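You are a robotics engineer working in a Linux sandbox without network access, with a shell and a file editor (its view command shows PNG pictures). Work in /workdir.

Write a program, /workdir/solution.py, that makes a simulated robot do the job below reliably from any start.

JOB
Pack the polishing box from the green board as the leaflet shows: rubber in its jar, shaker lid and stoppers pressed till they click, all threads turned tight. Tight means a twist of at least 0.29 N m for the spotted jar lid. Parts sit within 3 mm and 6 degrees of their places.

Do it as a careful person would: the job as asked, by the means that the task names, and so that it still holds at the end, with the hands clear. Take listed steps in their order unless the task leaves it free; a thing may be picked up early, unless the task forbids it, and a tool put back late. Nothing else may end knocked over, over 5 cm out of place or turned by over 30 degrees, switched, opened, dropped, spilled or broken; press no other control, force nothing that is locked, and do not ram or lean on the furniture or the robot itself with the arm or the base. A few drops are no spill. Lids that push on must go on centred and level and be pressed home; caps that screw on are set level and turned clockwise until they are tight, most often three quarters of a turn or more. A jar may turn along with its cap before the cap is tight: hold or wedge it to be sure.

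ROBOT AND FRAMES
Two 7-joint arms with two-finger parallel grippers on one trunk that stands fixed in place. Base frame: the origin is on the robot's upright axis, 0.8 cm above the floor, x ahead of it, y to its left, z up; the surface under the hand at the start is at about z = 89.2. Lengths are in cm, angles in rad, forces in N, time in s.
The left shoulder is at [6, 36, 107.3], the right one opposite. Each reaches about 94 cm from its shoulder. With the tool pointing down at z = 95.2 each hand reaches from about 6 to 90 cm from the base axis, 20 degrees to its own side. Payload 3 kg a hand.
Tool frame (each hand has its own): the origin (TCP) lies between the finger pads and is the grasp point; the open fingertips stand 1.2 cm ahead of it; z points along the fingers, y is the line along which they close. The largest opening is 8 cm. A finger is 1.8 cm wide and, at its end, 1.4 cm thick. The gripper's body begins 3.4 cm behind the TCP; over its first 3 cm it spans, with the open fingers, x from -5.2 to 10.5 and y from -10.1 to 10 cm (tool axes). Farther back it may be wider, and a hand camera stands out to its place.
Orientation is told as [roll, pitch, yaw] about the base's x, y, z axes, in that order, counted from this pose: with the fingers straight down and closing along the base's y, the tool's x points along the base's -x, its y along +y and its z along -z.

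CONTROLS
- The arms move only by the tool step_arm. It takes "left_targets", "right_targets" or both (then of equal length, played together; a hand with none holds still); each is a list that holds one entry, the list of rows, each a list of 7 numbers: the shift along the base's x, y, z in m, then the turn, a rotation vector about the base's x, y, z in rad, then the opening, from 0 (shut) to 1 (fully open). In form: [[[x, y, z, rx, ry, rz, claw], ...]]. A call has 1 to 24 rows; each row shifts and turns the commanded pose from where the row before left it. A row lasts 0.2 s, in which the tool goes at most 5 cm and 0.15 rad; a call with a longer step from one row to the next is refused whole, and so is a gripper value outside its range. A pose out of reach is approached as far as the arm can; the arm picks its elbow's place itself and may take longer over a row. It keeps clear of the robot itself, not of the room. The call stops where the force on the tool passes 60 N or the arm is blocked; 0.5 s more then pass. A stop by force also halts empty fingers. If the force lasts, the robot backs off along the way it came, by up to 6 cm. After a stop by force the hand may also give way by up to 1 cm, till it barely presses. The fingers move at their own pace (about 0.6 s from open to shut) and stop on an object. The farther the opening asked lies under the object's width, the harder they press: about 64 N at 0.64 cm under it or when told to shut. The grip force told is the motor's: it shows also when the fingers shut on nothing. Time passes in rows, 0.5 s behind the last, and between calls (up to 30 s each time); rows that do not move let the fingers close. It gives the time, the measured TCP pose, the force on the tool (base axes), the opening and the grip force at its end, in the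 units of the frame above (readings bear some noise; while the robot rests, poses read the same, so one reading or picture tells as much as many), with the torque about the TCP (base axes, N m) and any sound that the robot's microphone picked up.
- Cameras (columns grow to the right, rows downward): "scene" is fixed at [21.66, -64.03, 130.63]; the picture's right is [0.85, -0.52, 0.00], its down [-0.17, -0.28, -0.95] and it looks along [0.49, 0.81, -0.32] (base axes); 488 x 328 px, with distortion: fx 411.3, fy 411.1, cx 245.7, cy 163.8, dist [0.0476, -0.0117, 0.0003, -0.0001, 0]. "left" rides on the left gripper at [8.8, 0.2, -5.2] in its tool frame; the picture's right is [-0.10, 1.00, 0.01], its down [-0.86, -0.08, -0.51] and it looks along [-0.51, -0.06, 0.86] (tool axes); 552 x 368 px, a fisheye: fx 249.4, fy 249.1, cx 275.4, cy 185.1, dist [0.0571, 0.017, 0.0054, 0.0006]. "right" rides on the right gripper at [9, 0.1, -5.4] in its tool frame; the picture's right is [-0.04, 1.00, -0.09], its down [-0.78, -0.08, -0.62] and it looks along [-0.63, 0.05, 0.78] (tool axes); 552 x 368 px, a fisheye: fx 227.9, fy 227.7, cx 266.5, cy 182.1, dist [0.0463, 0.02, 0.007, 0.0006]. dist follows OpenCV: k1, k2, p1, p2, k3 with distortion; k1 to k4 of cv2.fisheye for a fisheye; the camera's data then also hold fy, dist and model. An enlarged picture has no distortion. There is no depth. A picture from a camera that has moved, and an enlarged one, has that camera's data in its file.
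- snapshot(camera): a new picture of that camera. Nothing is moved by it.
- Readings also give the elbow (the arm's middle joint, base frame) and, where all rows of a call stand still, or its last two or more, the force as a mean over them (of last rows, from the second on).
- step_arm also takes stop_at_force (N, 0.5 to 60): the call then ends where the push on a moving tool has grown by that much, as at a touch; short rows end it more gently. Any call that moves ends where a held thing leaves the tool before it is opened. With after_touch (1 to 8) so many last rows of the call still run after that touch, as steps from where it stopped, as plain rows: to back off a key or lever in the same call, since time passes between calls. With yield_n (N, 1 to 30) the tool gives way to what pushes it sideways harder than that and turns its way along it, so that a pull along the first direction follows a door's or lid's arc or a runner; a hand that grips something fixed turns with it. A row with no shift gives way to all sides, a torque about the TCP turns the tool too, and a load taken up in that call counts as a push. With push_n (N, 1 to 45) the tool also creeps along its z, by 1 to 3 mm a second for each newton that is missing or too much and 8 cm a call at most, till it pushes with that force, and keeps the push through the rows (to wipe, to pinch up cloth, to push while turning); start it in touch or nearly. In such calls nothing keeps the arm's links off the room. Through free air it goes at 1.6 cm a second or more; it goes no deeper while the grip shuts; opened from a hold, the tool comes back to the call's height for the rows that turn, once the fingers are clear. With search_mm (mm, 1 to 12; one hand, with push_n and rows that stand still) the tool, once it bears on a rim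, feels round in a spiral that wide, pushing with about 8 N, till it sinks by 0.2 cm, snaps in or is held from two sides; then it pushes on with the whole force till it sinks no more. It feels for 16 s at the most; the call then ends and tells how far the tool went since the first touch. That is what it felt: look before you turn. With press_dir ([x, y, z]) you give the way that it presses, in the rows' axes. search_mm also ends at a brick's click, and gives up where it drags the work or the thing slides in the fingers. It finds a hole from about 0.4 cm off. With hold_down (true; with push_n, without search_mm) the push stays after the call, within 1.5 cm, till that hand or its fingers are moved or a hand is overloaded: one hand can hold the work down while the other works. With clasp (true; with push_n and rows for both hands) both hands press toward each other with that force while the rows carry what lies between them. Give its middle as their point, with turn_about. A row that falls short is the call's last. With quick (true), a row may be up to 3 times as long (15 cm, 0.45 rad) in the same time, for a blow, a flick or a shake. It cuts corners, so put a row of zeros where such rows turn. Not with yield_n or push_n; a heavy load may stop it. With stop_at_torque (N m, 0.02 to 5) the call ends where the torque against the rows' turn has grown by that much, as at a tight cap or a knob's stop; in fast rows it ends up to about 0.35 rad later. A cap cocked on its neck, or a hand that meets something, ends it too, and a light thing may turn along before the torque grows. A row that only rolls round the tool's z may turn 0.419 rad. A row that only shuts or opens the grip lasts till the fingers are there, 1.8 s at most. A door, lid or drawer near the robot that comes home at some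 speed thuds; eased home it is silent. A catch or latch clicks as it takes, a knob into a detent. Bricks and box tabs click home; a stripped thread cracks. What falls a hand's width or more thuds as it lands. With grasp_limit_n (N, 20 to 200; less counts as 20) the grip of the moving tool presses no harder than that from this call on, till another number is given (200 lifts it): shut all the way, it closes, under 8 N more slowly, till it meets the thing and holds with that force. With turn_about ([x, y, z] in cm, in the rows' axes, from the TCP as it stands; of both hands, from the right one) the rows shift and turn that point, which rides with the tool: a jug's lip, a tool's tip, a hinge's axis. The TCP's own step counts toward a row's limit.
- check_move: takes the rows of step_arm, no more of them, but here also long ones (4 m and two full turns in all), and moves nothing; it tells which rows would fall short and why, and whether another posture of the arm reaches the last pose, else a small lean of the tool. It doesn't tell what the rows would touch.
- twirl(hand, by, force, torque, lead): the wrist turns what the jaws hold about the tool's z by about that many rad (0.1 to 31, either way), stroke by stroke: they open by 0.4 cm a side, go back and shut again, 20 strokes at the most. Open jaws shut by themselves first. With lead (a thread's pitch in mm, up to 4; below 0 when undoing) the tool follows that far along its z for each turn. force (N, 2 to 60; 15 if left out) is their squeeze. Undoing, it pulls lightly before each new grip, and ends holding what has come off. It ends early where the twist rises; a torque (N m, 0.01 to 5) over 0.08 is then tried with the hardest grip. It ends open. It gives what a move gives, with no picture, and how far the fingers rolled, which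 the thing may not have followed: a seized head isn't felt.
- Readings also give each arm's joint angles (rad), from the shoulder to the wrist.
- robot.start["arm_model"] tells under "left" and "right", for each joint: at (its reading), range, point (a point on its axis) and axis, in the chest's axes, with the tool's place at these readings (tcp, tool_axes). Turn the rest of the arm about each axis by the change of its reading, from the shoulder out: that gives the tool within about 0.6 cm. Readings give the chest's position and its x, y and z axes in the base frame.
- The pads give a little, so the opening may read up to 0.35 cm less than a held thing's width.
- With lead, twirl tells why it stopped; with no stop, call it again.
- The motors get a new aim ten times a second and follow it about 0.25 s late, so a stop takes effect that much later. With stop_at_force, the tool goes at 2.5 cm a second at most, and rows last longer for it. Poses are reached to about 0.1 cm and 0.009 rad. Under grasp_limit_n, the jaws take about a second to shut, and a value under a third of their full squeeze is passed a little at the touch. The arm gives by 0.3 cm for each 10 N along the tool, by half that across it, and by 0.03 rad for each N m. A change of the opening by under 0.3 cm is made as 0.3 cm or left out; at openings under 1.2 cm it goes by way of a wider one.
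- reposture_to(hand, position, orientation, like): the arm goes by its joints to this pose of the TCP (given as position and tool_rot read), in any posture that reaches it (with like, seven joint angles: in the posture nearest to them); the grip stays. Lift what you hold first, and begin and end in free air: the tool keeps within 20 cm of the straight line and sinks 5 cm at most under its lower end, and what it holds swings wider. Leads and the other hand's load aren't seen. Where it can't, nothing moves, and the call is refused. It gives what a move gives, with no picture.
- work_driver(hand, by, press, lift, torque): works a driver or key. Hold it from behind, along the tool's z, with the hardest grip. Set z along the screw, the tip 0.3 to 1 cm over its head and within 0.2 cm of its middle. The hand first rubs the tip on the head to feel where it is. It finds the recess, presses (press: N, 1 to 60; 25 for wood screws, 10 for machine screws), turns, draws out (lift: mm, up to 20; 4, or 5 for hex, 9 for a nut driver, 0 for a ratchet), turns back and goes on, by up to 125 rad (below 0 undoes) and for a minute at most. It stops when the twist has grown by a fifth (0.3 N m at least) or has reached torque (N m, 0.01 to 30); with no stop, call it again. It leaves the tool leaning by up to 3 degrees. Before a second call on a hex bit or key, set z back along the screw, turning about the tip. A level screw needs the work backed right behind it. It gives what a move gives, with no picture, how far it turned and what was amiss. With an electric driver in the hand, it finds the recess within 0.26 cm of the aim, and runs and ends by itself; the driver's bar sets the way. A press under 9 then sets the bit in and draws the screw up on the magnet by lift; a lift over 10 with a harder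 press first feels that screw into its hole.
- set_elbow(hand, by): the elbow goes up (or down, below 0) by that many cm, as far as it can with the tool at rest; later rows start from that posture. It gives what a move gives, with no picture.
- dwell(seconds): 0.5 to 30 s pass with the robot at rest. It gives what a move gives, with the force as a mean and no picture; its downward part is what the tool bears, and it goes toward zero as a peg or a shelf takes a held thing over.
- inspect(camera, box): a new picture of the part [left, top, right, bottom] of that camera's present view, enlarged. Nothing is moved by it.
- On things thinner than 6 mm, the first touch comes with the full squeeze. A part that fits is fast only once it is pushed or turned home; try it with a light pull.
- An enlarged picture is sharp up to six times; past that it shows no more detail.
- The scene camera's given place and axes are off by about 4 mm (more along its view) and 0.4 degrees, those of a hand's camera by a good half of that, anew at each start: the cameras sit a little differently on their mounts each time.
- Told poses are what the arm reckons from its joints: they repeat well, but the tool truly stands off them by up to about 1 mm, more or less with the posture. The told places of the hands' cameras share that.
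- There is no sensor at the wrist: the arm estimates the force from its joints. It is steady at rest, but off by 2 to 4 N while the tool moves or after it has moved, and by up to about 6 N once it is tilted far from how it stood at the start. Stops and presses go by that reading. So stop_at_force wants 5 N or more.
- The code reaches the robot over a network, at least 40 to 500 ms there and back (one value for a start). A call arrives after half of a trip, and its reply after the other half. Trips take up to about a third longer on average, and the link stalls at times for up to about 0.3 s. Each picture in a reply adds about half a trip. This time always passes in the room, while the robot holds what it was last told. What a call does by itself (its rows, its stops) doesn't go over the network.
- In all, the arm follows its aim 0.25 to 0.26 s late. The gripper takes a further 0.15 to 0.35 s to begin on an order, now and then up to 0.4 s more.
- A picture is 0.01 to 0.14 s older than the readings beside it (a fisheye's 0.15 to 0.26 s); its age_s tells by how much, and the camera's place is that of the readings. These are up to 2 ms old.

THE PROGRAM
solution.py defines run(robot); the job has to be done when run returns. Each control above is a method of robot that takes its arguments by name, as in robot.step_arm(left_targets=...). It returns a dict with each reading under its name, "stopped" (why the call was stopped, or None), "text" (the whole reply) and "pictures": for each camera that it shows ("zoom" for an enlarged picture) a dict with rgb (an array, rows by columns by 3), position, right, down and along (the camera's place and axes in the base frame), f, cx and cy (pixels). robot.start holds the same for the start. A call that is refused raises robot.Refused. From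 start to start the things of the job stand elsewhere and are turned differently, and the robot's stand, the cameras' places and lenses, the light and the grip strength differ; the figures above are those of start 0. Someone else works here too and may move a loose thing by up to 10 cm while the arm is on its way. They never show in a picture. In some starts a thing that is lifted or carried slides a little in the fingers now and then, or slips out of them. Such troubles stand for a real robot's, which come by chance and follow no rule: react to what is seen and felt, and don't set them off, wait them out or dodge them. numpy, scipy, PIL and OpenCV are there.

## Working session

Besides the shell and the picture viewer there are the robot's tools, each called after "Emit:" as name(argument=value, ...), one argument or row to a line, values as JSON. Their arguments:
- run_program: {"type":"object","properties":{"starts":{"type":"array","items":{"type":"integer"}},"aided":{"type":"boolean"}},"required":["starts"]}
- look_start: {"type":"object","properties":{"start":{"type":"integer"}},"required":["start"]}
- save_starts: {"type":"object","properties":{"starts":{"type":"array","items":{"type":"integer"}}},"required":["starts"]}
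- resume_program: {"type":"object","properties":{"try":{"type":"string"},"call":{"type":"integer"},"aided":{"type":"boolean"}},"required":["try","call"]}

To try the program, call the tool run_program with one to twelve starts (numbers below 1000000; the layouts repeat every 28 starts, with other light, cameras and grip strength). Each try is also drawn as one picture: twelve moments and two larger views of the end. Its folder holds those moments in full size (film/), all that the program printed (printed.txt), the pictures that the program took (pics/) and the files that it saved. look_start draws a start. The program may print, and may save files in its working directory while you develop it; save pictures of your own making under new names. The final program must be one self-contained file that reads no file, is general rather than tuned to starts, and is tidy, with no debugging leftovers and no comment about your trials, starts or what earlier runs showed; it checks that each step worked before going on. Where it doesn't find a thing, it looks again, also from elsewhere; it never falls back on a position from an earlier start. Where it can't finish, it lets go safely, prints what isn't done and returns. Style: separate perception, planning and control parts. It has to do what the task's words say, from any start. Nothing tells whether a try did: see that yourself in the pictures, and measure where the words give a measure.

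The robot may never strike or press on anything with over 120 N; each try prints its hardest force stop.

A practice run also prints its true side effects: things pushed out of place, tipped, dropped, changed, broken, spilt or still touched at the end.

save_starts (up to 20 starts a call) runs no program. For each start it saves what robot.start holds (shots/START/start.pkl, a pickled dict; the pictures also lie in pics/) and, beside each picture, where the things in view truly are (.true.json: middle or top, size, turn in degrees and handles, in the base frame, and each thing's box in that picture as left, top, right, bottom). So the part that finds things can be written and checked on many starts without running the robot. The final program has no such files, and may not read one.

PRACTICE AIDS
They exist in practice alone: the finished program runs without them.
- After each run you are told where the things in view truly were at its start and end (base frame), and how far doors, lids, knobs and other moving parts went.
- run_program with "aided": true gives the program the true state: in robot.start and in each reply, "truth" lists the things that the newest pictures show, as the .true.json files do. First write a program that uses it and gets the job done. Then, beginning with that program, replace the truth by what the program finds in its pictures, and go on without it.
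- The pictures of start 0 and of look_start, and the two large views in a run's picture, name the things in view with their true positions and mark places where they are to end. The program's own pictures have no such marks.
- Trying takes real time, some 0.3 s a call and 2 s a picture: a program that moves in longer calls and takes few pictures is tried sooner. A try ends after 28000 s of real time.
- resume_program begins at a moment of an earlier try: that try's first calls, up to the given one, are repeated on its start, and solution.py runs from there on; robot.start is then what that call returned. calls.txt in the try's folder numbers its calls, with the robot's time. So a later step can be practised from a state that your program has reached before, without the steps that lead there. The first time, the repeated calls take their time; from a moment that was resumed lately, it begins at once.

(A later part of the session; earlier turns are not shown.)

```bash
cd /workdir && cat src/40_parts.py; cat exp/log.py; cat exp/planx.py; cat tools/lg.py
```

```text
def paint_map(view, paint):
    """How well each pixel agrees with a paint, from 0 to 1."""
    if paint not in view.maps:
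        soft = cv2.GaussianBlur(view.rgb.astype(np.float32), (0, 0), 0.8)
        hue, saturation, value = cv2.split(cv2.cvtColor(soft, cv2.COLOR_RGB2HSV))
        hues, saturations, values = PAINTS[paint]
        off_hue = np.maximum(abs((hue - np.mean(hues) + 180) % 360 - 180) - np.ptp(hues) / 2, 0)
        misfit = ((np.radians(off_hue) * saturation / 0.07) ** 2
                  + ((saturation - saturation.clip(*saturations)) / 0.08) ** 2
                  + (np.log((value + 1) / (value.clip(*values) + 1)) / 0.25) ** 2)
        view.maps[paint] = np.exp(-misfit).astype(np.float32)
        if paint == "spotted":
            view.maps[paint] = np.minimum(2 * cv2.GaussianBlur(view.maps[paint], (0, 0), 0.3 * view.scale), 1)
        if paint in ("frill", "spotted"):
            view.maps[paint] *= speckle_map(view)
    return view.maps[paint]


def speckle_map(view):
    """How clearly the brightness round each pixel varies in all directions, from 0 to 1."""
    light = cv2.GaussianBlur(np.log(view.smooth[..., 0] + 10), (0, 0), 0.05 * view.scale)
    dx, dy = (cv2.Sobel(light, -1, *order, scale=view.scale / 8) for order in ((1, 0), (0, 1)))
    xx, yy, xy = (cv2.GaussianBlur(product, (0, 0), 0.3 * view.scale) for product in (dx * dx, dy * dy, dx * dy))
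    weakest = np.sqrt(abs(xx + yy - np.hypot(xx - yy, 2 * xy)) / 2)
    return np.clip((weakest - 0.13) / 0.17, 0, 1)


def fixed_edges(view, scene):
    """A mask of the edges of the board and the box in the view."""
    if "fixed" not in view.maps:
        edges = [(area, area.rim) for area in TERRACES + HOLES] + [(area, area.height) for area in TERRACES]
        view.maps["fixed"] = view.stencil(np.vstack([scene.frame(area).apply(area.edge(z, 0.05)[0]) for area, z in edges]), 0.15)
    return view.maps["fixed"]


FAINT, LIKELY, SURE = 0.38, 0.5, 0.75


class Finder:
    """Finds one part in a set of views. Where it is expected, glare or shade may hide its paints."""

    def __init__(self, scene, part, views, expected=False):
        self.scene, self.part, self.views, self.expected = scene, part, views, expected
        self.kind, self.look = part.kind, part.kind.look

    def shown(self, view, points):
        return view.shows(points) & ~self.scene.hides(points, view.pose.p, self.part)

    def outline(self, view, pose):
        """The points and tangents of the outline that the view can show, and their share of it."""
        points, tangents = self.look.outline(pose.local(view.pose.p), 0.06 * self.look.reach)
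        points = pose.apply(points)
        seen = self.shown(view, points) & (sample(fixed_edges(view, self.scene), view.project(points)) == 0)
        return points[seen], tangents[seen] @ pose.R.T, seen.sum() / max(len(seen), 1)

    def paint_votes(self, view, pose, shifts, thorough=False):
        """How well the part's paints show in the view, for each shift of it."""
        look, eye = self.look, pose.local(view.pose.p)
        points, paints = look.skin[look.dabs], look.paints[look.dabs]
        weights = np.maximum(np.sum(unit(eye - points) * look.normals[look.dabs], -1) - 0.2, 0)
        weights[weights > 0] *= ~look.hides(points[weights > 0], eye)
        if thorough:
            weights *= self.shown(view, pose.apply(points))
        votes, shares = [np.full(len(shifts), 0.3)], [0.01]
        for paint in set(paints[weights > 0]):
            these = (paints == paint) & (weights > 0)
            found = sample(paint_map(view, paint), view.project(pose.apply(points[these]) + shifts[:, None]))
            votes.append(found @ weights[these] / weights[these].sum())
            shares.append(weights[these].sum() ** 0.7)
        return (np.exp(np.average(np.log(np.array(votes) + 0.15), 0, shares)) - 0.15).clip(0)

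    def match(self, pose):
        """How well the views show the part's outline and paints at this pose, from 0 to 1."""
        scores, shares = [0.0], [0.1 * min(len(self.views), 3)]
        for view in self.views:
            points, tangents, share = self.outline(view, pose)
            if len(points) > 5:
                edges = edge_equations(view, points, tangents, 1.5 + 0.12 * view.scale_at(pose.p))[2].mean()
                paints = self.paint_votes(view, pose, np.zeros((1, 3)), True)[0]
                paints = 0.4 + 0.6 * paints if self.expected else paints
                scores.append(edges * np.sqrt(paints) * (self.ends_there(view, pose) if self.kind is RUBBER else 1))
                shares.append(share)
        return np.average(scores, weights=shares) / self.kind.clarity

    @staticmethod
    def ends_there(view, pose):
        """Near 1 if no frill shows round the rubber's own, as it would for a larger rubber."""
        top = pose.apply(2.2 * Z)
        rings = np.vstack([radius * level(np.arange(32) * np.pi / 16)[:, :2] for radius in (2.3, 2.6, 2.9)])
        beyond = np.mean(sample(paint_map(view, "frill"), view.project(top) + view.scale_at(top) * rings) > 0.45)
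        return np.clip((0.3 - beyond) / 0.23, 0, 1)

    def fit(self, prior, spread, frame=np.eye(3), reaches=(0.5, 0.35, 0.25, 0.15, 0.1, 0.1)):
        """Fits the outline; spread tells how far it may shift and turn along the frame's axes."""
        pose, axes = prior, np.kron(np.eye(2), frame)
        stiffness = axes / np.square(spread) @ axes.T
        for reach in reaches:
            system, pull = stiffness.copy(), stiffness @ np.r_[prior.p - pose.p, rotvec_of(prior.R @ pose.R.T)]
            for view in self.views:
                points, tangents, _ = self.outline(view, pose)
                if len(points) > 5:
                    scale = view.scale_at(pose.p)
                    slopes, misfit, weight = edge_equations(view, points, tangents, 1.2 + reach * scale)
                    rows = np.c_[slopes, np.cross(points - pose.p, slopes)]
                    weight = 0.2 * weight / (0.4 + 0.025 * scale) ** 2
                    system, pull = system + rows.T * weight @ rows, pull + rows.T @ (weight * misfit)
            change = np.linalg.solve(system, pull)
            pose = pose.turned(turn(change[3:])).shifted(change[:3])
        return pose

    def search(self):
        """The best match anywhere in the views, and its pose."""
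        spots = self.footings()
        sources = [(self.seat_guesses(), len(HOLES))]
        sources += [(self.guesses(rest, spots), 4 if len(self.headings(rest)) == 1 else 1) for rest in self.kind.rests]
        best = 0.0, None
        for count, enough in ((2, 0.8), (4, 0.75), (8, 0.65), (16, 0)):
            guesses = [guess for source, share in sources for guess in itertools.islice(source, count * share)]
            guesses.sort(key=lambda guess: -guess[0])
            poses = (pose for votes, pose in guesses if votes > max(0.35 * self.kind.clarity, 0.7 * guesses[0][0]) and self.has_room(pose))
            for pose in itertools.islice(poses, 4):
                score, pose = Finder(self.scene, self.part, [view for view in self.views if view.frames(pose.p)]).refine(pose)
                if score > best[0] and self.has_room(pose):
                    best = score, pose
            if best[0] > enough:
                break
        return best

    def footings(self):
        """Points that a part can stand on; near a step in the ground, on both of its levels."""
        places = grid(steps(-56, 56, 0.35), steps(-38, 32, 0.35))
        floors = [(BOARD, TABLE, ~BOARD.covers(1.08 * places))]
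        floors += [(area, area.height, area.covers(places - np.sign(places - area.centre))) for area in (BOARD, *RACKS, INSET)]
        spots = np.vstack([self.scene.frame(area).apply(np.insert(places[these], 2, z, 1)) for area, z, these in floors])
        if self.scene.leaflet is not None:
            spots = spots[~LEAFLET.contains(self.scene.leaflet.local(spots + Z))]
        return spots[np.sum([view.frames(spots + Z) for view in self.views], 0) >= min(2, len(self.views))]

    @cached_property
    def marks(self):
        """For each view, how much of the part's paints, and of unexplained edges, lies round each pixel."""
        def around(image, size):
            window = (int(size) | 1,) * 2
            return cv2.blur(cv2.blur(image.astype(np.float32), window), window).clip(0)

        maps, extent = [], norm(self.look.skin[self.look.dabs].std(0))
        known = np.vstack([part.pose.apply(part.kind.look.skin) for part in self.scene.others(self.part)] + [-Z])
        for view in self.views:
            free = 1 - view.stencil(known, 0.3)
            edges = edge_map(view, 1).max(0) / 255 * free * (1 - cv2.dilate(fixed_edges(view, self.scene), disc(1)))
            paints = [around(paint_map(view, paint) * free, 1.8 * extent * view.scale) + 0.005
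                      for paint in set(self.look.paints[self.look.dabs])]
            maps.append(np.sqrt(np.max(paints, 0) * np.min(paints, 0)).clip(0, 0.3)
                        * around(edges ** 2, 1.8 * extent * view.scale).clip(0, 0.08))
        return maps

    def headings(self, rest):
        """The headings worth trying for the part when it rests so."""
        if isinstance(self.look, Brick):
            return np.arange(12) * np.pi / 12
        return [0] if abs(rest[2, 2]) > 0.99 else steps(0, 2 * np.pi, min(1.2 / self.look.reach, 0.5))[1:]

    def guesses(self, rest, spots):
        """The best rough pose in each patch of the ground, likeliest patch first, with its votes."""
        centres = spots + self.kind.shape.lift(rest) * Z
        middles = centres + (self.look.skin[self.look.dabs].mean(0) @ rest[2]) * Z
        seen = np.array([view.frames(middles) for view in self.views])
        marks = np.array([sample(marks, view.project(middles)) for view, marks in zip(self.views, self.marks)])
        hints = (marks ** 0.25 * seen).sum(0) / (seen.sum(0) + 0.5)
        headings = self.headings(rest)
        likely = np.argsort(-hints)[:np.sum(hints > 0.5 * hints.max())]
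        while len(likely):
            shifts = centres[likely] - centres[likely[0]]
            patch = (abs(shifts) < (3.5 if len(headings) == 1 else 2.2)).all(1)
            poses = [Pose(centres[likely[0]], turn(heading * Z) @ rest) for heading in headings]
            votes = np.array([self.votes(pose, shifts[patch]) for pose in poses])
            which, shift = np.unravel_index(votes.argmax(), votes.shape)
            yield votes.max(), poses[which].shifted(shifts[patch][shift])
            likely = likely[~patch]

    def seat_guesses(self):
        """The part standing in each hole and on each of its hosts, with the votes for that."""
        poses = [self.scene.frame(hole) * Pose([*hole.centre, hole.height + self.kind.shape.height / 2]) for hole in HOLES]
        for pose in poses + [self.scene.box * step.place for step in self.hosted]:
            yield self.votes(pose, np.zeros((1, 3)))[0], pose

    @cached_property
    def hosted(self):
        """The steps that put such a part on one that is packed."""
        hosts = [part.kind for part in self.scene.parts if part.packed]
        return [step for step in sum(STEPS, []) if step.kind is self.kind and step.host in hosts]

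    def votes(self, pose, shifts):
        """A quick, lenient match for each shift of the pose."""
        votes = [np.zeros(len(shifts))]
        for view in self.views:
            if view.frames(pose.p):
                points, tangents = self.look.outline(pose.local(view.pose.p), 0.14 * self.look.reach)
                votes.append(edge_votes(view, pose.apply(points), tangents @ pose.R.T, shifts, 0.25)
                             * np.sqrt(self.paint_votes(view, pose, shifts)))
        return np.sum(votes, 0) / (len(votes) - 0.7)

    def refine(self, pose):
        """The match and exact pose near this one: resting flat, or aslant over a step in the ground."""
        loose = (1, 1, 0.6, 0.3, 0.3, 0.3)
        slants = [self.fit(pose, loose, reaches=(0.6, 0.5, 0.4, 0.3, 0.2, 0.15, 0.1))]
        flats = [self.fit(self.laid_flat(start), (1, 1, 0.03, 0.002, 0.002, 0.3)) for start in (pose, slants[0])]
        skin = slants[0].apply(self.kind.shape.skin[::10])
        ground = self.scene.ground(skin)
        if np.ptp(ground) > 0.1:
            uphill = unit((ground - ground.mean()) @ skin * [1, 1, 0])
            slants.append(self.fit(Pose(slants[0].p, turn(0.35 * np.cross(uphill, Z)) @ flats[1].R), loose))
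        scored = [(self.match(pose) * (1.0 if self.is_stable(pose) else 0.75), pose) for pose in flats]
        scored += [(self.match(pose) * (0.9 if np.ptp(ground) > 0.1 and self.is_stable(pose) else 0.7), pose) for pose in slants]
        return max(scored, key=lambda pair: pair[0])

    def shows_down(self, depth):
        """Whether the views show the part down in its seat, not missing or caught on the rim, by depth higher."""
        pose = self.part.pose
        if self.kind.soft:
            return np.mean([self.paint_votes(view, pose, np.zeros((1, 3))) for view in self.views]) > 0.3
        seated, caught = (self.match(self.fit(pose.shifted(rise * Z), (0.1, 0.1, 0.1, 0.02, 0.02, 0.02))) for rise in (0, depth))
        return seated > max(caught, LIKELY)

    def in_hand(self, held):
        """The part's pose in the frame of the tool that holds it; it may have slid or swung from held."""
        if self.kind.soft:
            return held
        tool = self.views[0].tool
        fits = [(max(self.match(tool * held), FAINT - 0.1), tool * held)]
        for slide in (0, 0.4, 0.8, -0.4):
            pose = self.fit((tool * held).shifted(-slide * Z), (0.003, 0.003, 0.2, 0.001, 0.001, 0.001))
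            fits.append((self.match(pose) - 0.1 * abs(slide), pose))
        for swings, slides, give in (((0,), (0, 0.5), 0.004), ((-0.2, 0, 0.2), (0, 0.6), 0.1),
                                     ((-0.9, -0.65, -0.4, 0.4, 0.65, 0.9), (0.3,), 0.1)):
            if max(score for score, _ in fits) < 0.9:
                for swing, slide in itertools.product(swings, slides):
                    guess = (tool * held.turned(turn(swing * Y), PAD_MIDDLE * Z)).shifted(-slide * Z)
                    pose = self.fit(guess, (0.15, 0.05, 0.15, 0.004, give, 0.004), tool.R)
                    fits.append((self.match(pose) - 0.15 - 0.1 * (abs(swing) + slide) - give / 2, pose))
        return tool.inverse() * max(fits, key=lambda fit: fit[0])[1]

    def is_stable(self, pose):
        """Whether the part rests on its host, or on the ground all round its middle without sinking into it."""
        if any(self.scene.is_seated(step, pose) for step in self.hosted):
            return True
        skin = pose.apply(self.kind.shape.skin[::3])
        outward = 0.2 * unit((skin - pose.p) * [1, 1, 0])
        grounds = np.array([self.scene.ground(skin + shift) for shift in (-outward, outward)])
        feet = skin[skin[:, 2] < grounds.max(0) + 0.22] - pose.p
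        return (len(feet) > 0 and (skin[:, 2] < grounds.min(0) - 0.3).mean() < 0.01
                and (feet @ level(np.arange(16) * np.pi / 8).T).max(0).min() > -0.15)

    def laid_flat(self, pose):
        """The nearest pose in which the part rests on level ground."""
        shape, up = self.kind.shape, pose.R[2]
        if isinstance(shape, Brick):
            ups = np.vstack([np.eye(3), -np.eye(3)])
        else:
            ups = np.array([rest[2, 2] * Z + norm(rest[2, :2]) * unit(up * [1, 1, 0]) for rest in self.kind.rests])
        axes = shortest_turn(pose.R @ ups[(ups @ up).argmax()], Z) @ pose.R
        heights = np.unique(self.scene.ground(pose.apply(shape.skin[::20]))) + shape.lift(axes)
        return Pose([*pose.p[:2], heights[abs(heights - pose.p[2]).argmin()]], axes)

    def has_room(self, pose):
        """Whether the part can lie so without reaching into the box or another thing."""
        points = pose.apply(0.8 * self.kind.shape.skin[::20])
        taken = points[:, 2] < self.scene.ground(points) - 1.2
        for shape, other in self.scene.solids(self.part):
            if (self.kind, shape) != (RUBBER, JAR.shape):
                taken |= shape.contains(other.local(points))
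        return taken.mean() < 0.08


def sighted_place(scene, seat, view):
    """The seat's pose as this view shows the box, or the part that it lies on."""
    if seat.step is None:
        return seat.pose
    box, match = fit_frame(scene, scene.box, box_edges(scene, 0.15), view)
    place = (box if match > 0.4 else scene.box) * seat.step.place
    for host in (part for part in scene.parts if part.kind is seat.step.host):
        finder = Finder(scene, host, [view], True)
        pose = finder.fit(Pose([*place.p[:2], host.pose.p[2]], host.pose.R), (0.08, 0.08, 0.01, 0.001, 0.001, 0.001))
        if finder.match(pose) > LIKELY:
            place = Pose([*pose.p[:2], place.p[2]], place.R)
    return place
# ---- dev harness ----
import pickle,time,traceback,builtins,base64,zlib
cv2.setNumThreads(1)
TN={'stone polish bottle':'polish bottle','stone spirit bottle':'spirit bottle','stone oil bottle':'oil bottle','small rubber jar':'jar','small polishing rubber':'rubber','pumice shaker':'shaker','short polish brush':'brush','small cork block':'cork block','cork stopper':'stopper'}
class G: log=None; n=0; t=0; truth={}; packer=None; ev=None; depth=0; texts=set(); fresh=[]
def L(*a): print(' '*G.depth+' '.join(str(x) for x in a),file=G.log)
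def r2(v,d=2): return [round(float(x),d)+0 for x in v]
def note_truth(T):
    out=[]; G.fresh=T
    for t in T:
        name=TN.get(t['name'],t['name']); c=np.array(t['centre'])
        if name=='stopper':
            old=[k for k in G.truth if k.startswith('stopper')]
            near=[k for k in old if norm(np.array(G.truth[k]['centre'])-c)<1.2]
            gone=[k for k in old if all(norm(np.array(G.truth[k]['centre'])-u['centre'])>=1.2 for u in T if u['name']==t['name'])]
            name=near[0] if near else f'stopper{len(old)}' if len(old)<3 else min(gone or old,key=lambda k:(-G.truth[k].get('moved',0) if G.truth[k].get('moved',0)>G.n-8 else 0,norm(np.array(G.truth[k]['centre'])-c)))
        o=G.truth.get(name); t=dict(t); G.truth[name]=t
        t['ref']=o['ref'] if o else (c,t.get('tilt',0)); t['moved']=o['moved'] if o else 0
        if norm(t['ref'][0]-c)>.15 or abs(t['ref'][1]-t.get('tilt',0))>2:
            t['ref']=(c,t.get('tilt',0)); t['moved']=G.n; out.append(f"{name}@{t['centre']} y{t.get('yaw')} t{t.get('tilt',0)}")
    return out
class Proxy:
    def __init__(s,r): s.r=r; s.start=r.start; s.Refused=r.Refused
    def __getattr__(s,k):
        def f(**a):
            try: r=getattr(s.r,k)(**a)
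            except s.r.Refused as e: G.n+=1; L(G.n,k,'REFUSED',e); raise
            G.n+=1; G.t=r.get('t',G.t); mv=note_truth(r.get('truth') or [])
            if k=='step_arm':
                h='left' if 'left_targets' in a else 'right'; o={x:v for x,v in a.items() if 'targets' not in x and x!='press_dir'}
                extra=[l for l in r['text'].split('\n') if not re.match(r'(t:|left_|right_|chest|left joints|right joints)',l)]
                L(f"{G.n} {G.t:.0f}s {h[0]}{len(a[h+'_targets'][0])}",r[h+'_position'],r2(r[h+'_tool_rot']),'F',r2(r[h+'_ft_force'],0),'Mz',r[h+'_moment'][2],'w',r[h+'_grip_width'],o or '','|'.join(extra)[:230],*mv)
            elif k=='check_move':
                if 'every row is in reach' not in r['text']: L(G.n,'check',r['text'][:200].replace('\n','|'))
            else: L(G.n,k,*mv)
            return r
        return f
pp=lambda P:None if P is None else (P.p,P.R)
def state():
    k=G.packer; s=k.scene
    return dict(n=G.n,box=pp(s.box),board=pp(s.board),leaflet=pp(s.leaflet),parts=[(pp(p.pose),p.packed) for p in s.parts],done=[sum(STEPS,[]).index(x) for x in k.done],
      hands={n:(pp(h.aim),h.opening,pp(h.lens_offset)) for n,h in k.body.hands.items()},truth=dict(G.truth))
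def event(kind,**a): pickle.dump(dict(kind=kind,**state(),**a),G.ev); G.ev.flush()
def err(part,pose=None):
    pose=pose or part.pose
    if pose is None: return f'{part.kind.name}: none'
    T=[t for n,t in G.truth.items() if n.rstrip('012')==part.kind.name]; s=f'{part.kind.name}: {r2(pose.p)} tilt {np.degrees(angle_between(pose.axis,Z)):.0f}'
    if T: t=min(T,key=lambda t:norm(pose.p-t['centre'])); s+=f" err {r2(pose.p-t['centre'])} true tilt {t.get('tilt',0)}"
    return s
def hook(cls,name,before=None,after=None):
    f=getattr(cls,name) if cls else globals()[name]
    def g(*a,**k):
        if before: L('>',name,before(*a,**k))
        G.depth+=1; G.stack.append(name)
        try: r=f(*a,**k)
        except Setback as e: L('!',name,e); raise
        finally: G.depth-=1; G.stack.pop()
        if after: L('<',name,after(r,*a,**k))
        return r
    setattr(cls,name,g) if cls else globals().__setitem__(name,g)
MAXSET=7; G.setbacks=0; G.stack=[]; G.carry=None
lean=lambda P:int(np.degrees(angle_between(P.axis,-Z))+.5)*(1 if P.R[2,0]>=0 else -1)
def _adv(k,p):
    if G.setbacks>=MAXSET: raise Setback('dev limit')
    event('advance',clutter=k.scene.clutter.astype(np.float32),readings={x:v for x,v in k.body.hands['left'].readings.items() if x!='pictures'}); return f'=========== {[s.name for s in p]} call {G.n} t {G.t:.0f} cpu {time.process_time():.0f}'
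def _run(c):
    G.carry=c; m=c.move; return f'{err(c.part)} {c.hand.name} leans {[lean(r.tool) for r in m.reaches]} w {m.grasp.width} at {r2(m.grasp.tool.p)} cost {m.cost:.1f} to {r2(m.seat.pose.p)} {"SEAT" if m.seat.step else "rest"}'
def _pic(v,h,*a):
    c=G.carry; event('view',hand=h.name,tool=pp(v.tool),opening=v.opening,scale=v.scale,stack=list(G.stack),part=c and c.scene.parts.index(c.part),held=c and pp(c.held),step=c and c.move.seat.step and sum(STEPS,[]).index(c.move.seat.step))
_p=Hand.picture
def _picture(h,*a): v=_p(h,*a); _pic(v,h); return v
Hand.picture=_picture
hook(Packer,'advance',_adv)
hook(Carry,'run',_run,lambda r,c:err(c.part))
hook(Carry,'take',None,lambda r,c:err(c.part))
hook(Carry,'regard',None,lambda v,c,*a:err(c.part,c.hand.pose*c.held)+f' match {Finder(c.scene,c.part,[v],True).match(v.tool*c.held):.2f}')
hook(Carry,'lower',lambda c,s,p:r2(p.p),lambda r,c,s,p:f'{r} left {c.hand.pose.p[2]-p.p[2]:.2f}')
hook(Carry,'set_aside',lambda c:'')
hook(None,'sighted_place',None,lambda r,sc,s,v:r2(r.p-s.pose.p))
hook(Lookout,'locate',lambda l,p:err(p),lambda r,l,p:err(p))
hook(Lookout,'follow_box',None,lambda r,l:f"{r2(l.scene.box.p)} true {G.truth.get('fitted polishing box',{}).get('centre')} board {r2(l.scene.board.apply(.2*Y))} true {G.truth.get('baize work board',{}).get('centre')}")
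hook(Closer,'tighten',None,lambda r,c,w:f"{r:.2f} rel {(G.truth['spotted jar lid']['yaw']-G.truth['jar']['yaw'])%360}" if G.truth else round(r,2))
hook(Lookout,'confirm',None,lambda r,l,p,*a:err(p))
hook(Finder,'shows_down',None,lambda r,f,s:f'{r} '+str(r2([f.match(f.fit(f.part.pose.shifted(z*Z),(.1,.1,.1,.02,.02,.02))) for z in (0,s)])))
hook(Lookout,'survey',None,lambda r,l,*a:'\n'.join([f"box {r2(l.scene.box.p)} {np.degrees(heading_of(l.scene.box.R[:,0])):.1f} true {[(t['centre'],t['yaw']) for n,t in G.truth.items() if 'box' in n]} clutter {len(l.scene.clutter)}"]+[err(p) for p in l.scene.parts]))
for n in ('press','screw'): hook(Closer,n,lambda c:err(c.part),lambda r,c:f'{r} '+err(c.part))
def print(*a,**k):
    a=[str(x) for x in a]
    if 'file' in k or re.match('Stopped|Not done|The box|.*Error',a[0],re.S): builtins.print(*[x[:60] if 'Not done' in x else x for x in a],**k)
    if 'file' not in k: L('PRINT',*a); G.setbacks+='Looking again' in a[0]
_i=Packer.__init__
def _init(k,robot):
    _i(k,robot); G.packer=k
    if RESUME:
        S=RESUME; P=lambda x:x and Pose(*x); s=k.scene; s.board=P(S.get('board',S['box'])); s.box,s.leaflet,s.clutter=P(S['box']),P(S['leaflet']),S['clutter'].astype(float); G.n=S['n']; G.truth=S['truth']
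        for p,(a,b) in zip(s.parts,S['parts']): p.pose,p.packed=P(a),b
        k.done=[sum(STEPS,[])[i] for i in S['done']]
        for n,h in k.body.hands.items(): a,h.opening,o=S['hands'][n]; h.aim,h.lens_offset=P(a),P(o); h.readings.update(S['readings'])
        k.lookout.survey=lambda *a:None
        if S.get('count'):
            adv=k.advance; left=[S['count']]
            def limited(p):
                if not left[0]: raise Setback('enough')
                left[0]-=1; return adv(p)
            k.advance=limited
Packer.__init__=_init
RESUME=None
_main=run
def run(robot):
    G.log=open('log.txt','w',buffering=1); G.ev=open('events.pkl','wb'); p=Proxy(robot)
    if RESUME: p.start=RESUME['start']
    else: note_truth(robot.start.get('truth') or [])
    pickle.dump(dict(p.start),open('start.pkl','wb'))
    try: _main(p)
    except Exception: L(traceback.format_exc()); print(traceback.format_exc()[-600:])
    L('END',G.n,G.t,'cpu',time.process_time()); event('end')
import sys,time; sys.path.insert(0,'tools')
from data import *
cv2.setNumThreads(1)
st=pickle.load(open('shots/0/start.pkl','rb')); ARMS={h:ArmModel(st['arm_model'][h],np.array(st['chest position'])) for h in HANDS}
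def scene(s,clut=True):
    cal,box=pickle.load(open(RUNS[s]+'/cal.pkl','rb')); sc=Scene(); sc.board=sc.box=box; sc.leaflet=box*Pose([0,23.7,12.05])
    for p,d in zip(sc.parts,pickle.load(open(RUNS[s]+'/det.pkl','rb'))): p.pose=Pose(*d) if d else None
    if sc.parts[3].pose and sc.parts[3].pose.axis[2]<0: sc.parts[3].pose.R=sc.parts[3].pose.R@DOWN
    if clut: sc.clutter,sc.leaflet=pickle.load(open(RUNS[s]+'/clut.pkl','rb'))
    return sc
ln=lambda P:int(np.degrees(angle_between(P.axis,-Z))+.5)*(1 if P.R[2,0]>=0 else -1)
def one(s):
    sc=scene(s); out=f'{s}:'; t0=time.time()
    for step in itertools.chain(*STEPS):
        p=[p for p in sc.parts if p.kind is step.kind and not p.packed][0]; seat=Seat(sc.box*step.place,step.depth,step.short); o=''; hard=False
        for k in range(6):
            if p.pose is None: break
            m=next(Planner(sc,ARMS,p).plan(seat),None)
            if m is None: o+=' NONE'; hard=True; break
            o+=f' {m.part.kind.name[:4]+">" if m.part is not p else ""}{m.reaches[0].hand[0]}{ln(m.reaches[0].tool)},{ln(m.reaches[1].tool)}:{m.cost:.1f}'; m.part.pose=Finder(sc,m.part,[]).laid_flat(m.seat.pose); hard|=m.cost>4.5+seat.short or k>0
            if m.seat is seat: break
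        if hard or ALL: out+=' |'+step.kind.name.replace(' bottle','').replace('spotted ','').replace('shellac ','').replace('cork ','')+o
        p.pose=seat.pose; p.packed=True
    return out+f' {time.time()-t0:.0f}s'
ALL=len(sys.argv)>1
if __name__=='__main__':
    t0=time.time(); print({p.kind.name:len(p.kind.grasps) for p in Scene().parts},time.time()-t0)
    from multiprocessing import Pool
    with Pool(2) as P:
        for o in P.imap(one,[int(a) for a in sys.argv[1:]] or sorted(RUNS)): print(o,flush=True)
"""lg.py RUN a b : compact log between calls a and b"""
import sys,re,glob
d=glob.glob(f'/workdir/runs/{sys.argv[1]}')[0]; a,b=int(sys.argv[2]),int(sys.argv[3]); n=0; full=len(sys.argv)>4
for l in open(d+'/log.txt'):
    m=re.match(r' *(\d+) ',l)
    if m: n=int(m[1])
    if a<=n<=b:
        l=l.strip()
        for p,q in ((r"stopped in row (\d+) \(\w+ hand\): the force on the tool changed by as much as was asked","TOUCH@\\1"),(r"; the commanded pose now lies on the row's line, as far along as the tool got",""),(r"\{'stop_at_force': 6.0\}","sf"),(r"stopped in row \d+ \(\w+ hand\): ",""),(r"\.0\b",""),(", ",","),("'",""),(r"the \w+ tool went since the first touch","went"),("true tilt","tt"),(r" \d+s "," "),(r"; the commanded pose[^|]*","")): l=re.sub(p,q,l)
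        if not full:
            if re.match(r'\d+ inspect$',l) or re.match(r'\d+ [lr]2 .* w [\d.]+$',l): continue
            l=re.sub(r' Mz \S+','',l)
        print(l[:250])
```

```bash
cd /workdir && ./py tools/lg.py 020_start25 255 420 | cut -c1-210 | head -150
```

```text
< shows_down True [1.11,0.95]
< confirm shaker lid: [66.63,2.69,97.3] tilt 0 err [-0.07,-0.11,0.1] tt 0
> advance =========== [shaker lid] call 255 t 456 cpu 57
> press shaker lid: [66.63,2.69,97.3] tilt 0 err [-0.07,-0.11,0.1] tt 0
257 l8 [66.59,2.75,100.66] [-0.01,0,-1.36] F [2,-1,1] w 0
258 l13 [66.66,2.67,98.98] [0,0,-1.36] F [1,-2,1] w 0 sf TOUCH@13
259 l4 [66.73,2.63,98.93] [0.01,-0.01,-1.36] F [-2,1,25] w 0 {push_n: 25}  shaker lid@[66.8,2.7,97.2] y8 t0
260 l4 [66.76,2.61,98.83] [0.01,-0.01,-1.36] F [-6,4,42] w 0 {push_n: 45} heard: snap
261 l5 [66.67,2.72,99.28] [-0.01,0,-1.36] F [0,-2,0] w 0   shaker lid@[66.7,2.8,97.1] y8 t0
< press None shaker lid: [66.63,2.69,97.3] tilt 0 err [-0.07,-0.11,0.2] tt 0
> advance =========== [shellac stick] call 261 t 467 cpu 57
262 l24 [43.64,42.2,118.65] [0,-0.01,-0.27] F [1,-2,0] w 0
263 l6 [37.88,51.99,122.3] [0,0,0] F [2,-1,1] w 0
> run polish bottle: [61.23,-26,95.19] tilt 0 err [-0.27,-0.1,-0.01] tt 0 right leans [7,8] w 2.06 at [0.05,0,4.9] cost 0.8 to [54.24,12.62,94] rest
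265 r19 [61.38,-26.17,105.83] [-0.01,0.13,0.34] F [0,-2,-1] w 5.07
267 r4 [61.41,-26.24,102.49] [-0.01,0.13,0.34] F [1,0,0] w 5.07
270 r14 [61.45,-25.85,100.03] [0,0.13,0.35] F [0,0,0] w 5.07 sf
271 r3 [61.45,-25.85,100.02] [0,0.13,0.35] F [1,-1,0] w 2.04 {grasp_limit_n: 45}
< take polish bottle: [61.4,-25.91,95.17] tilt 0 err [-0.1,-0.01,-0.03] tt 0
272 r6 [61.43,-25.87,102.61] [0,0.13,0.35] F [0,0,-3] w 2.04   polish bottle@[61.5,-25.9,97.8] y-17 t0
273 r24 [54.37,12.54,101.2] [0,0.13,0.87] F [0,-1,-2] w 2.04   polish bottle@[54.4,12.5,96.4] y13 t1
< regard polish bottle: [54.36,12.45,96.31] tilt 0 err [-0.14,-0.05,-0.19] tt 1 match 0.74
< sighted_place [0,0,0]
276 r4 [54.34,12.68,99.84] [0,0.13,0.87] F [2,-1,-3] w 2.04   polish bottle@[54.4,12.7,95.1] y13 t1
< regard polish bottle: [54.22,12.68,94.92] tilt 0 err [-0.08,-0.02,-0.18] tt 0 match 0.77
< sighted_place [0,0,0]
> lower [54.29,12.67,98.91]
279 r13 [54.32,12.65,98.77] [0.01,0.13,0.87] F [0,-1,1] w 2.04 sf TOUCH@9 polish bottle@[54.3,12.7,94] y13 t0
< lower True left -0.14
281 r3 [54.28,12.69,100.8] [0.01,0.13,0.87] F [0,0,-3] w 4.05
282 r3 [54.29,12.65,105.96] [0.01,0.13,0.87] F [0,-2,0] w 4.05
< run polish bottle: [54.24,12.62,94] tilt 0 err [-0.06,-0.08,0] tt 0
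> locate polish bottle: [54.24,12.62,94] tilt 0 err [-0.06,-0.08,0] tt 0
283 r24 [40.88,-40.38,119.85] [-0.01,0.02,0.16] F [0,0,-2] w 4.05
284 r6 [38.03,-52.02,122.11] [0,0,0] F [-1,1,0] w 4.05
286 l23 [62.5,12.34,110.91] [0,0.5,0] F [-1,0,1] w 0
289 l8 [56.97,21.8,110.36] [-0.44,0.24,-0.06] F [1,-3,1] w 0
292 l11 [48.81,8.5,111.58] [0.25,-0.05,-0.36] F [2,-1,-1] w 0
< locate polish bottle: [54.3,12.62,93.99] tilt 0 err [0,-0.08,-0.01] tt 0
> advance =========== [shellac stick] call 293 t 534 cpu 66
294 l21 [37.77,51.96,122.3] [0.01,0,0] F [1,-2,1] w 0
> run shellac stick: [62.39,-17.33,90.93] tilt 90 err [-0.31,-0.03,-0.07] tt 90 right leans [-23,68] w 1.3 at [1.27,0,3.13] cost 4.6 to [67.79,-8.72,94.9] SEAT
296 r22 [63.61,-20.15,105.98] [0,-0.39,1.94] F [1,0,-1] w 4.35
298 r9 [63.59,-20.17,93.82] [0,-0.39,1.94] F [2,-1,-3] w 4.35   shellac stick@[69.6,-21.1,91] y-97 t90
! take the shellac stick is not where it was
! run the shellac stick is not where it was
PRINT Looking again: the shellac stick is not where it was.
301 r22 [62.06,-4.13,118.66] [-0.04,-0.24,0.7] F [1,0,0] w 0
< follow_box [70.68,1.18,90.3] true [70.7,1.1,92.8] board [70.89,1.11,90.3] true [70.8,1.1,91]
> locate shellac stick: [62.6,-17.26,90.93] tilt 90 err [-7,3.84,-0.07] tt 90
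305 r8 [63.88,-14.39,114.02] [0,0.26,1.05] F [2,-2,2] w 0
308 r7 [60.42,-18.65,114] [0,0,0.7] F [0,1,1] w 0
311 r8 [60.02,-6.72,111.5] [-0.48,0.17,0.31] F [2,0,-1] w 0
< locate shellac stick: [69.55,-21.09,90.94] tilt 90 err [-0.05,0.01,-0.06] tt 90
> advance =========== [shellac stick] call 312 t 566 cpu 71
> run shellac stick: [69.55,-21.09,90.94] tilt 90 err [-0.05,0.01,-0.06] tt 90 right leans [-23,68] w 1.3 at [1.12,0,2.63] cost 3.6 to [67.93,-8.65,94.9] SEAT
314 r24 [70.59,-23.71,106.12] [0,-0.39,1.9] F [-1,0,-1] w 4.26
316 r9 [70.59,-23.66,93.83] [0,-0.39,1.9] F [-1,-2,0] w 4.26
319 r12 [70.4,-23.62,91.98] [0,-0.39,1.89] F [0,-2,0] w 4.26 sf
320 r3 [70.4,-23.63,92] [0,-0.39,1.89] F [0,-2,0] w 1.2 {grasp_limit_n: 45}
< take shellac stick: [69.57,-21.11,90.91] tilt 90 err [-0.03,-0.01,-0.09] tt 90
321 r6 [70.39,-23.64,95.25] [0,-0.39,1.89] F [1,0,-1] w 1.2   shellac stick@[69.6,-21.1,94.2] y23 t90
322 r24 [68.77,-14.95,100.75] [0.84,0.21,-0.4] F [-2,-1,-1] w 1.2   shellac stick@[70.9,-14.3,99] y104 t63
323 r17 [67.75,-9.94,102.75] [0.01,1.18,-1.87] F [-5,0,-4] w 1.2   shellac stick@[68,-9,100.1] y73 t0
< regard shellac stick: [68.42,-8.08,100.26] tilt 17 err [0.42,0.92,0.16] tt 0 match 1.13
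< sighted_place [0.08,0.12,0]
325 r4 [67.56,-9.66,101.9] [0,0.88,-1.88] F [-2,0,-3] w 1.2   shellac stick@[67.6,-9.5,99] y72 t17
< regard shellac stick: [67.99,-8.57,98.53] tilt 0 err [0.39,0.93,-0.47] tt 17 match 0.89
< sighted_place [0.07,0.12,0]
327 r2 [67.59,-9.63,102.05] [-0.01,0.89,-1.89] F [-2,0,-3] w 1.2   shellac stick@[67.6,-9.4,99.2] y73 t17
< regard shellac stick: [67.99,-8.52,98.67] tilt 1 err [0.39,0.88,-0.53] tt 17 match 0.79
< sighted_place [0.05,0.09,0]
> lower [67.56,-9.66,98.28]
329 r24 [67.56,-9.6,101.18] [-0.01,0.89,-1.89] F [-3,-1,-2] w 1.2 sf TOUCH@9 shellac stick@[67.6,-9.4,98.3] y73 t17
330 r4 [67.46,-9.79,100.99] [-0.01,0.9,-1.9] F [-2,4,4] w 1.2 {push_n: 12,search_mm: 3} went: [-0.09,-0.18,-0.19] shellac stick@[67.6,-9.2,98.3] y73 t7
< lower False left 2.71
331 r6 [67.48,-10.2,102.33] [-0.01,0.89,-1.89] F [-2,0,-4] w 1.2   shellac stick@[67.6,-9.6,99.6] y73 t7
< regard shellac stick: [67.86,-9.14,98.95] tilt 1 err [0.26,0.46,-0.65] tt 7 match 1.04
< sighted_place [0.08,0.11,0]
333 r3 [67.6,-9.56,102.15] [0,0.89,-1.88] F [-2,0,-1] w 1.2   shellac stick@[67.8,-9,99.4] y73 t7
< regard shellac stick: [68.01,-8.52,98.77] tilt 0 err [0.21,0.48,-0.63] tt 7 match 0.91
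< sighted_place [0.07,0.1,0]
> lower [67.58,-9.61,98.27]
339 r24 [67.66,-9.65,100.96] [0.01,0.89,-1.88] F [-2,-1,1] w 1.2 sf TOUCH@10 shellac stick@[67.8,-9.1,98.2] y73 t7
340 r4 [67.75,-9.45,97.54] [-0.02,0.95,-1.9] F [-2,0,-2] w 1.2 {push_n: 12,search_mm: 3} went: [0.1,0.19,-3.42]|it sank and bears again,or is held from two sides
< lower False left -0.73
341 r13 [67.74,-9.48,102.66] [-0.02,0.95,-1.91] F [-2,-2,-3] w 1.2   shellac stick@[67.9,-8.7,100.1] y73 t2
< regard shellac stick: [68.18,-8.22,98.82] tilt 3 err [0.28,0.48,-1.28] tt 2 match 1.26
< sighted_place [0.07,0.11,0]
343 r2 [67.65,-9.55,102.7] [0,0.89,-1.88] F [0,-1,-3] w 1.2   shellac stick@[67.8,-8.9,100.1] y73 t5
< regard shellac stick: [67.97,-8.53,98.84] tilt 0 err [0.27,0.37,-1.26] tt 5 match 0.99
< sighted_place [0.1,0.13,0]
> lower [67.62,-9.56,98.8]
351 r24 [67.59,-9.57,100.55] [0,0.89,-1.88] F [-3,1,-1] w 1.2 sf TOUCH@13 shellac stick@[67.8,-8.9,97.9] y73 t5
352 r4 [67.62,-9.38,97.52] [0.02,0.93,-1.88] F [-2,0,-2] w 1.2 {push_n: 12,search_mm: 3} went: [0.05,0.18,-3.01]|it sank and bears again,or is held from two sides
< lower False left -1.28
353 r14 [67.63,-9.37,103.12] [0.02,0.93,-1.88] F [-2,-1,-4] w 1.2   shellac stick@[67.9,-8.6,100.6] y72 t2
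< regard shellac stick: [68.15,-8.22,98.8] tilt 2 err [0.25,0.38,-1.7] tt 2 match 1.23
< sighted_place [0.06,0.12,0]
355 r2 [67.62,-9.53,103.16] [0,0.9,-1.88] F [-2,-1,-3] w 1.2   shellac stick@[67.8,-8.9,100.6] y72 t4
< regard shellac stick: [68.03,-8.5,98.8] tilt 0 err [0.23,0.4,-1.7] tt 4 match 1.00
< sighted_place [0.08,0.11,0]
> lower [67.61,-9.56,99.26]
357 r24 [67.59,-9.56,100.48] [0,0.89,-1.88] F [-2,0,-2] w 1.2 sf TOUCH@14 shellac stick@[67.8,-8.9,97.9] y72 t5
358 r4 [67.63,-9.38,97.51] [0.02,0.92,-1.86] F [-1,1,-1] w 1.2 {push_n: 12,search_mm: 3} went: [0.05,0.17,-3]|it sank and bears again,or is held from two sides
< lower False left -1.75
359 r15 [67.64,-9.38,103.58] [0.02,0.92,-1.87] F [-2,0,-3] w 1.2   shellac stick@[67.9,-8.6,101] y73 t2
> set_aside
360 r3 [67.64,-9.39,103.86] [0.02,0.92,-1.87] F [-3,0,-3] w 1.2   shellac stick@[67.9,-8.6,101.3] y73 t2
361 r24 [69.38,-18.25,100.8] [0.49,-0.28,0.43] F [-2,1,-1] w 1.2   shellac stick@[70.7,-16.5,99.3] y157 t75
362 r18 [70.33,-23.47,94.35] [0,-0.39,1.9] F [-1,0,0] w 1.2   shellac stick@[69.6,-21.3,92.9] y-70 t78
< regard shellac stick: [69,-19.82,92.1] tilt 74 err [-0.6,1.48,-0.8] tt 78 match 0.78
< sighted_place [0,0,0]
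364 r4 [70.32,-23.57,92.99] [0,-0.39,1.9] F [1,1,-1] w 1.2   shellac stick@[69.6,-21.4,91.6] y-70 t78
< regard shellac stick: [69.1,-19.91,90.75] tilt 74 err [-0.5,1.49,-0.85] tt 78 match 0.75
< sighted_place [0,0,0]
> lower [70.4,-23.59,92.05]
369 r15 [70.41,-23.7,91.93] [-0.01,-0.39,1.9] F [0,-1,-3] w 1.2 sf TOUCH@12 shellac stick@[69.6,-21.5,91] y14 t90
< lower False left -0.12
370 r6 [70.41,-23.62,93.44] [0,-0.39,1.9] F [0,-1,-4] w 1.2   shellac stick@[69.6,-21.4,92.5] y-84 t90
< regard shellac stick: [69.11,-19.98,91.11] tilt 73 err [-0.49,1.42,-1.39] tt 90 match 0.81
< sighted_place [0,0,0]
372 r2 [70.41,-23.62,92.99] [0,-0.39,1.9] F [0,-1,-2] w 1.2   shellac stick@[69.6,-21.4,92.1] y-83 t90
< regard shellac stick: [69.11,-19.98,90.66] tilt 73 err [-0.49,1.42,-1.44] tt 90 match 0.74
< sighted_place [0,0,0]
> lower [70.4,-23.59,92.1]
374 r15 [70.33,-23.58,91.85] [0,-0.39,1.9] F [-1,-2,-1] w 1.2 sf TOUCH@11 shellac stick@[69.6,-21.4,91] y-60 t90
< lower False left -0.25
375 r6 [70.39,-23.61,93.49] [0,-0.39,1.9] F [-1,0,-2] w 1.2   shellac stick@[69.6,-21.4,92.6] y-58 t90
< regard shellac stick: [69.08,-19.97,91.16] tilt 73 err [-0.52,1.43,-1.44] tt 90 match 0.81
< sighted_place [0,0,0]
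377 r2 [70.37,-23.58,93.09] [0,-0.4,1.91] F [-2,-1,-1] w 1.2   shellac stick@[69.6,-21.4,92.2] y87 t90
< regard shellac stick: [69.03,-19.93,90.79] tilt 74 err [-0.57,1.47,-1.41] tt 90 match 0.77
< sighted_place [0,0,0]
> lower [70.4,-23.59,92.11]
379 r15 [70.4,-23.58,91.85] [0,-0.4,1.91] F [-1,-1,1] w 1.2 sf TOUCH@13 shellac stick@[69.6,-21.4,91] y94 t90
< lower False left -0.26
380 r6 [70.38,-23.55,93.48] [0,-0.4,1.91] F [-1,0,-2] w 1.2   shellac stick@[69.6,-21.4,92.6] y92 t90
< regard shellac stick: [69.04,-19.9,91.19] tilt 74 err [-0.56,1.5,-1.41] tt 90 match 0.83
< sighted_place [0,0,0]
382 r2 [70.46,-23.6,93.03] [0,-0.39,1.9] F [-2,-1,0] w 1.2   shellac stick@[69.7,-21.4,92.1] y-160 t90
383 r2 [70.33,-23.59,92.95] [0,-0.4,1.9] F [-2,0,-1] w 1.2   shellac stick@[69.5,-21.4,92.1] y101 t90
384 r2 [70.41,-23.66,93.05] [0,-0.4,1.9] F [-2,1,-2] w 1.2   shellac stick@[69.6,-21.5,92.2] y98 t90
< regard shellac stick: [69.06,-19.94,90.7] tilt 74 err [-0.54,1.46,-1.4] tt 90 match 0.75
< sighted_place [0,0,0]
> lower [70.4,-23.59,92.11]
387 r15 [70.39,-23.54,91.85] [0,-0.4,1.9] F [0,1,0] w 1.2 sf TOUCH@13 shellac stick@[69.6,-21.3,91] y101 t90
< lower False left -0.26
388 r6 [70.39,-23.56,93.46] [0,-0.4,1.9] F [0,0,-1] w 1.2   shellac stick@[69.6,-21.4,92.6] y95 t90
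! set_aside the shellac stick did not go into its place
```

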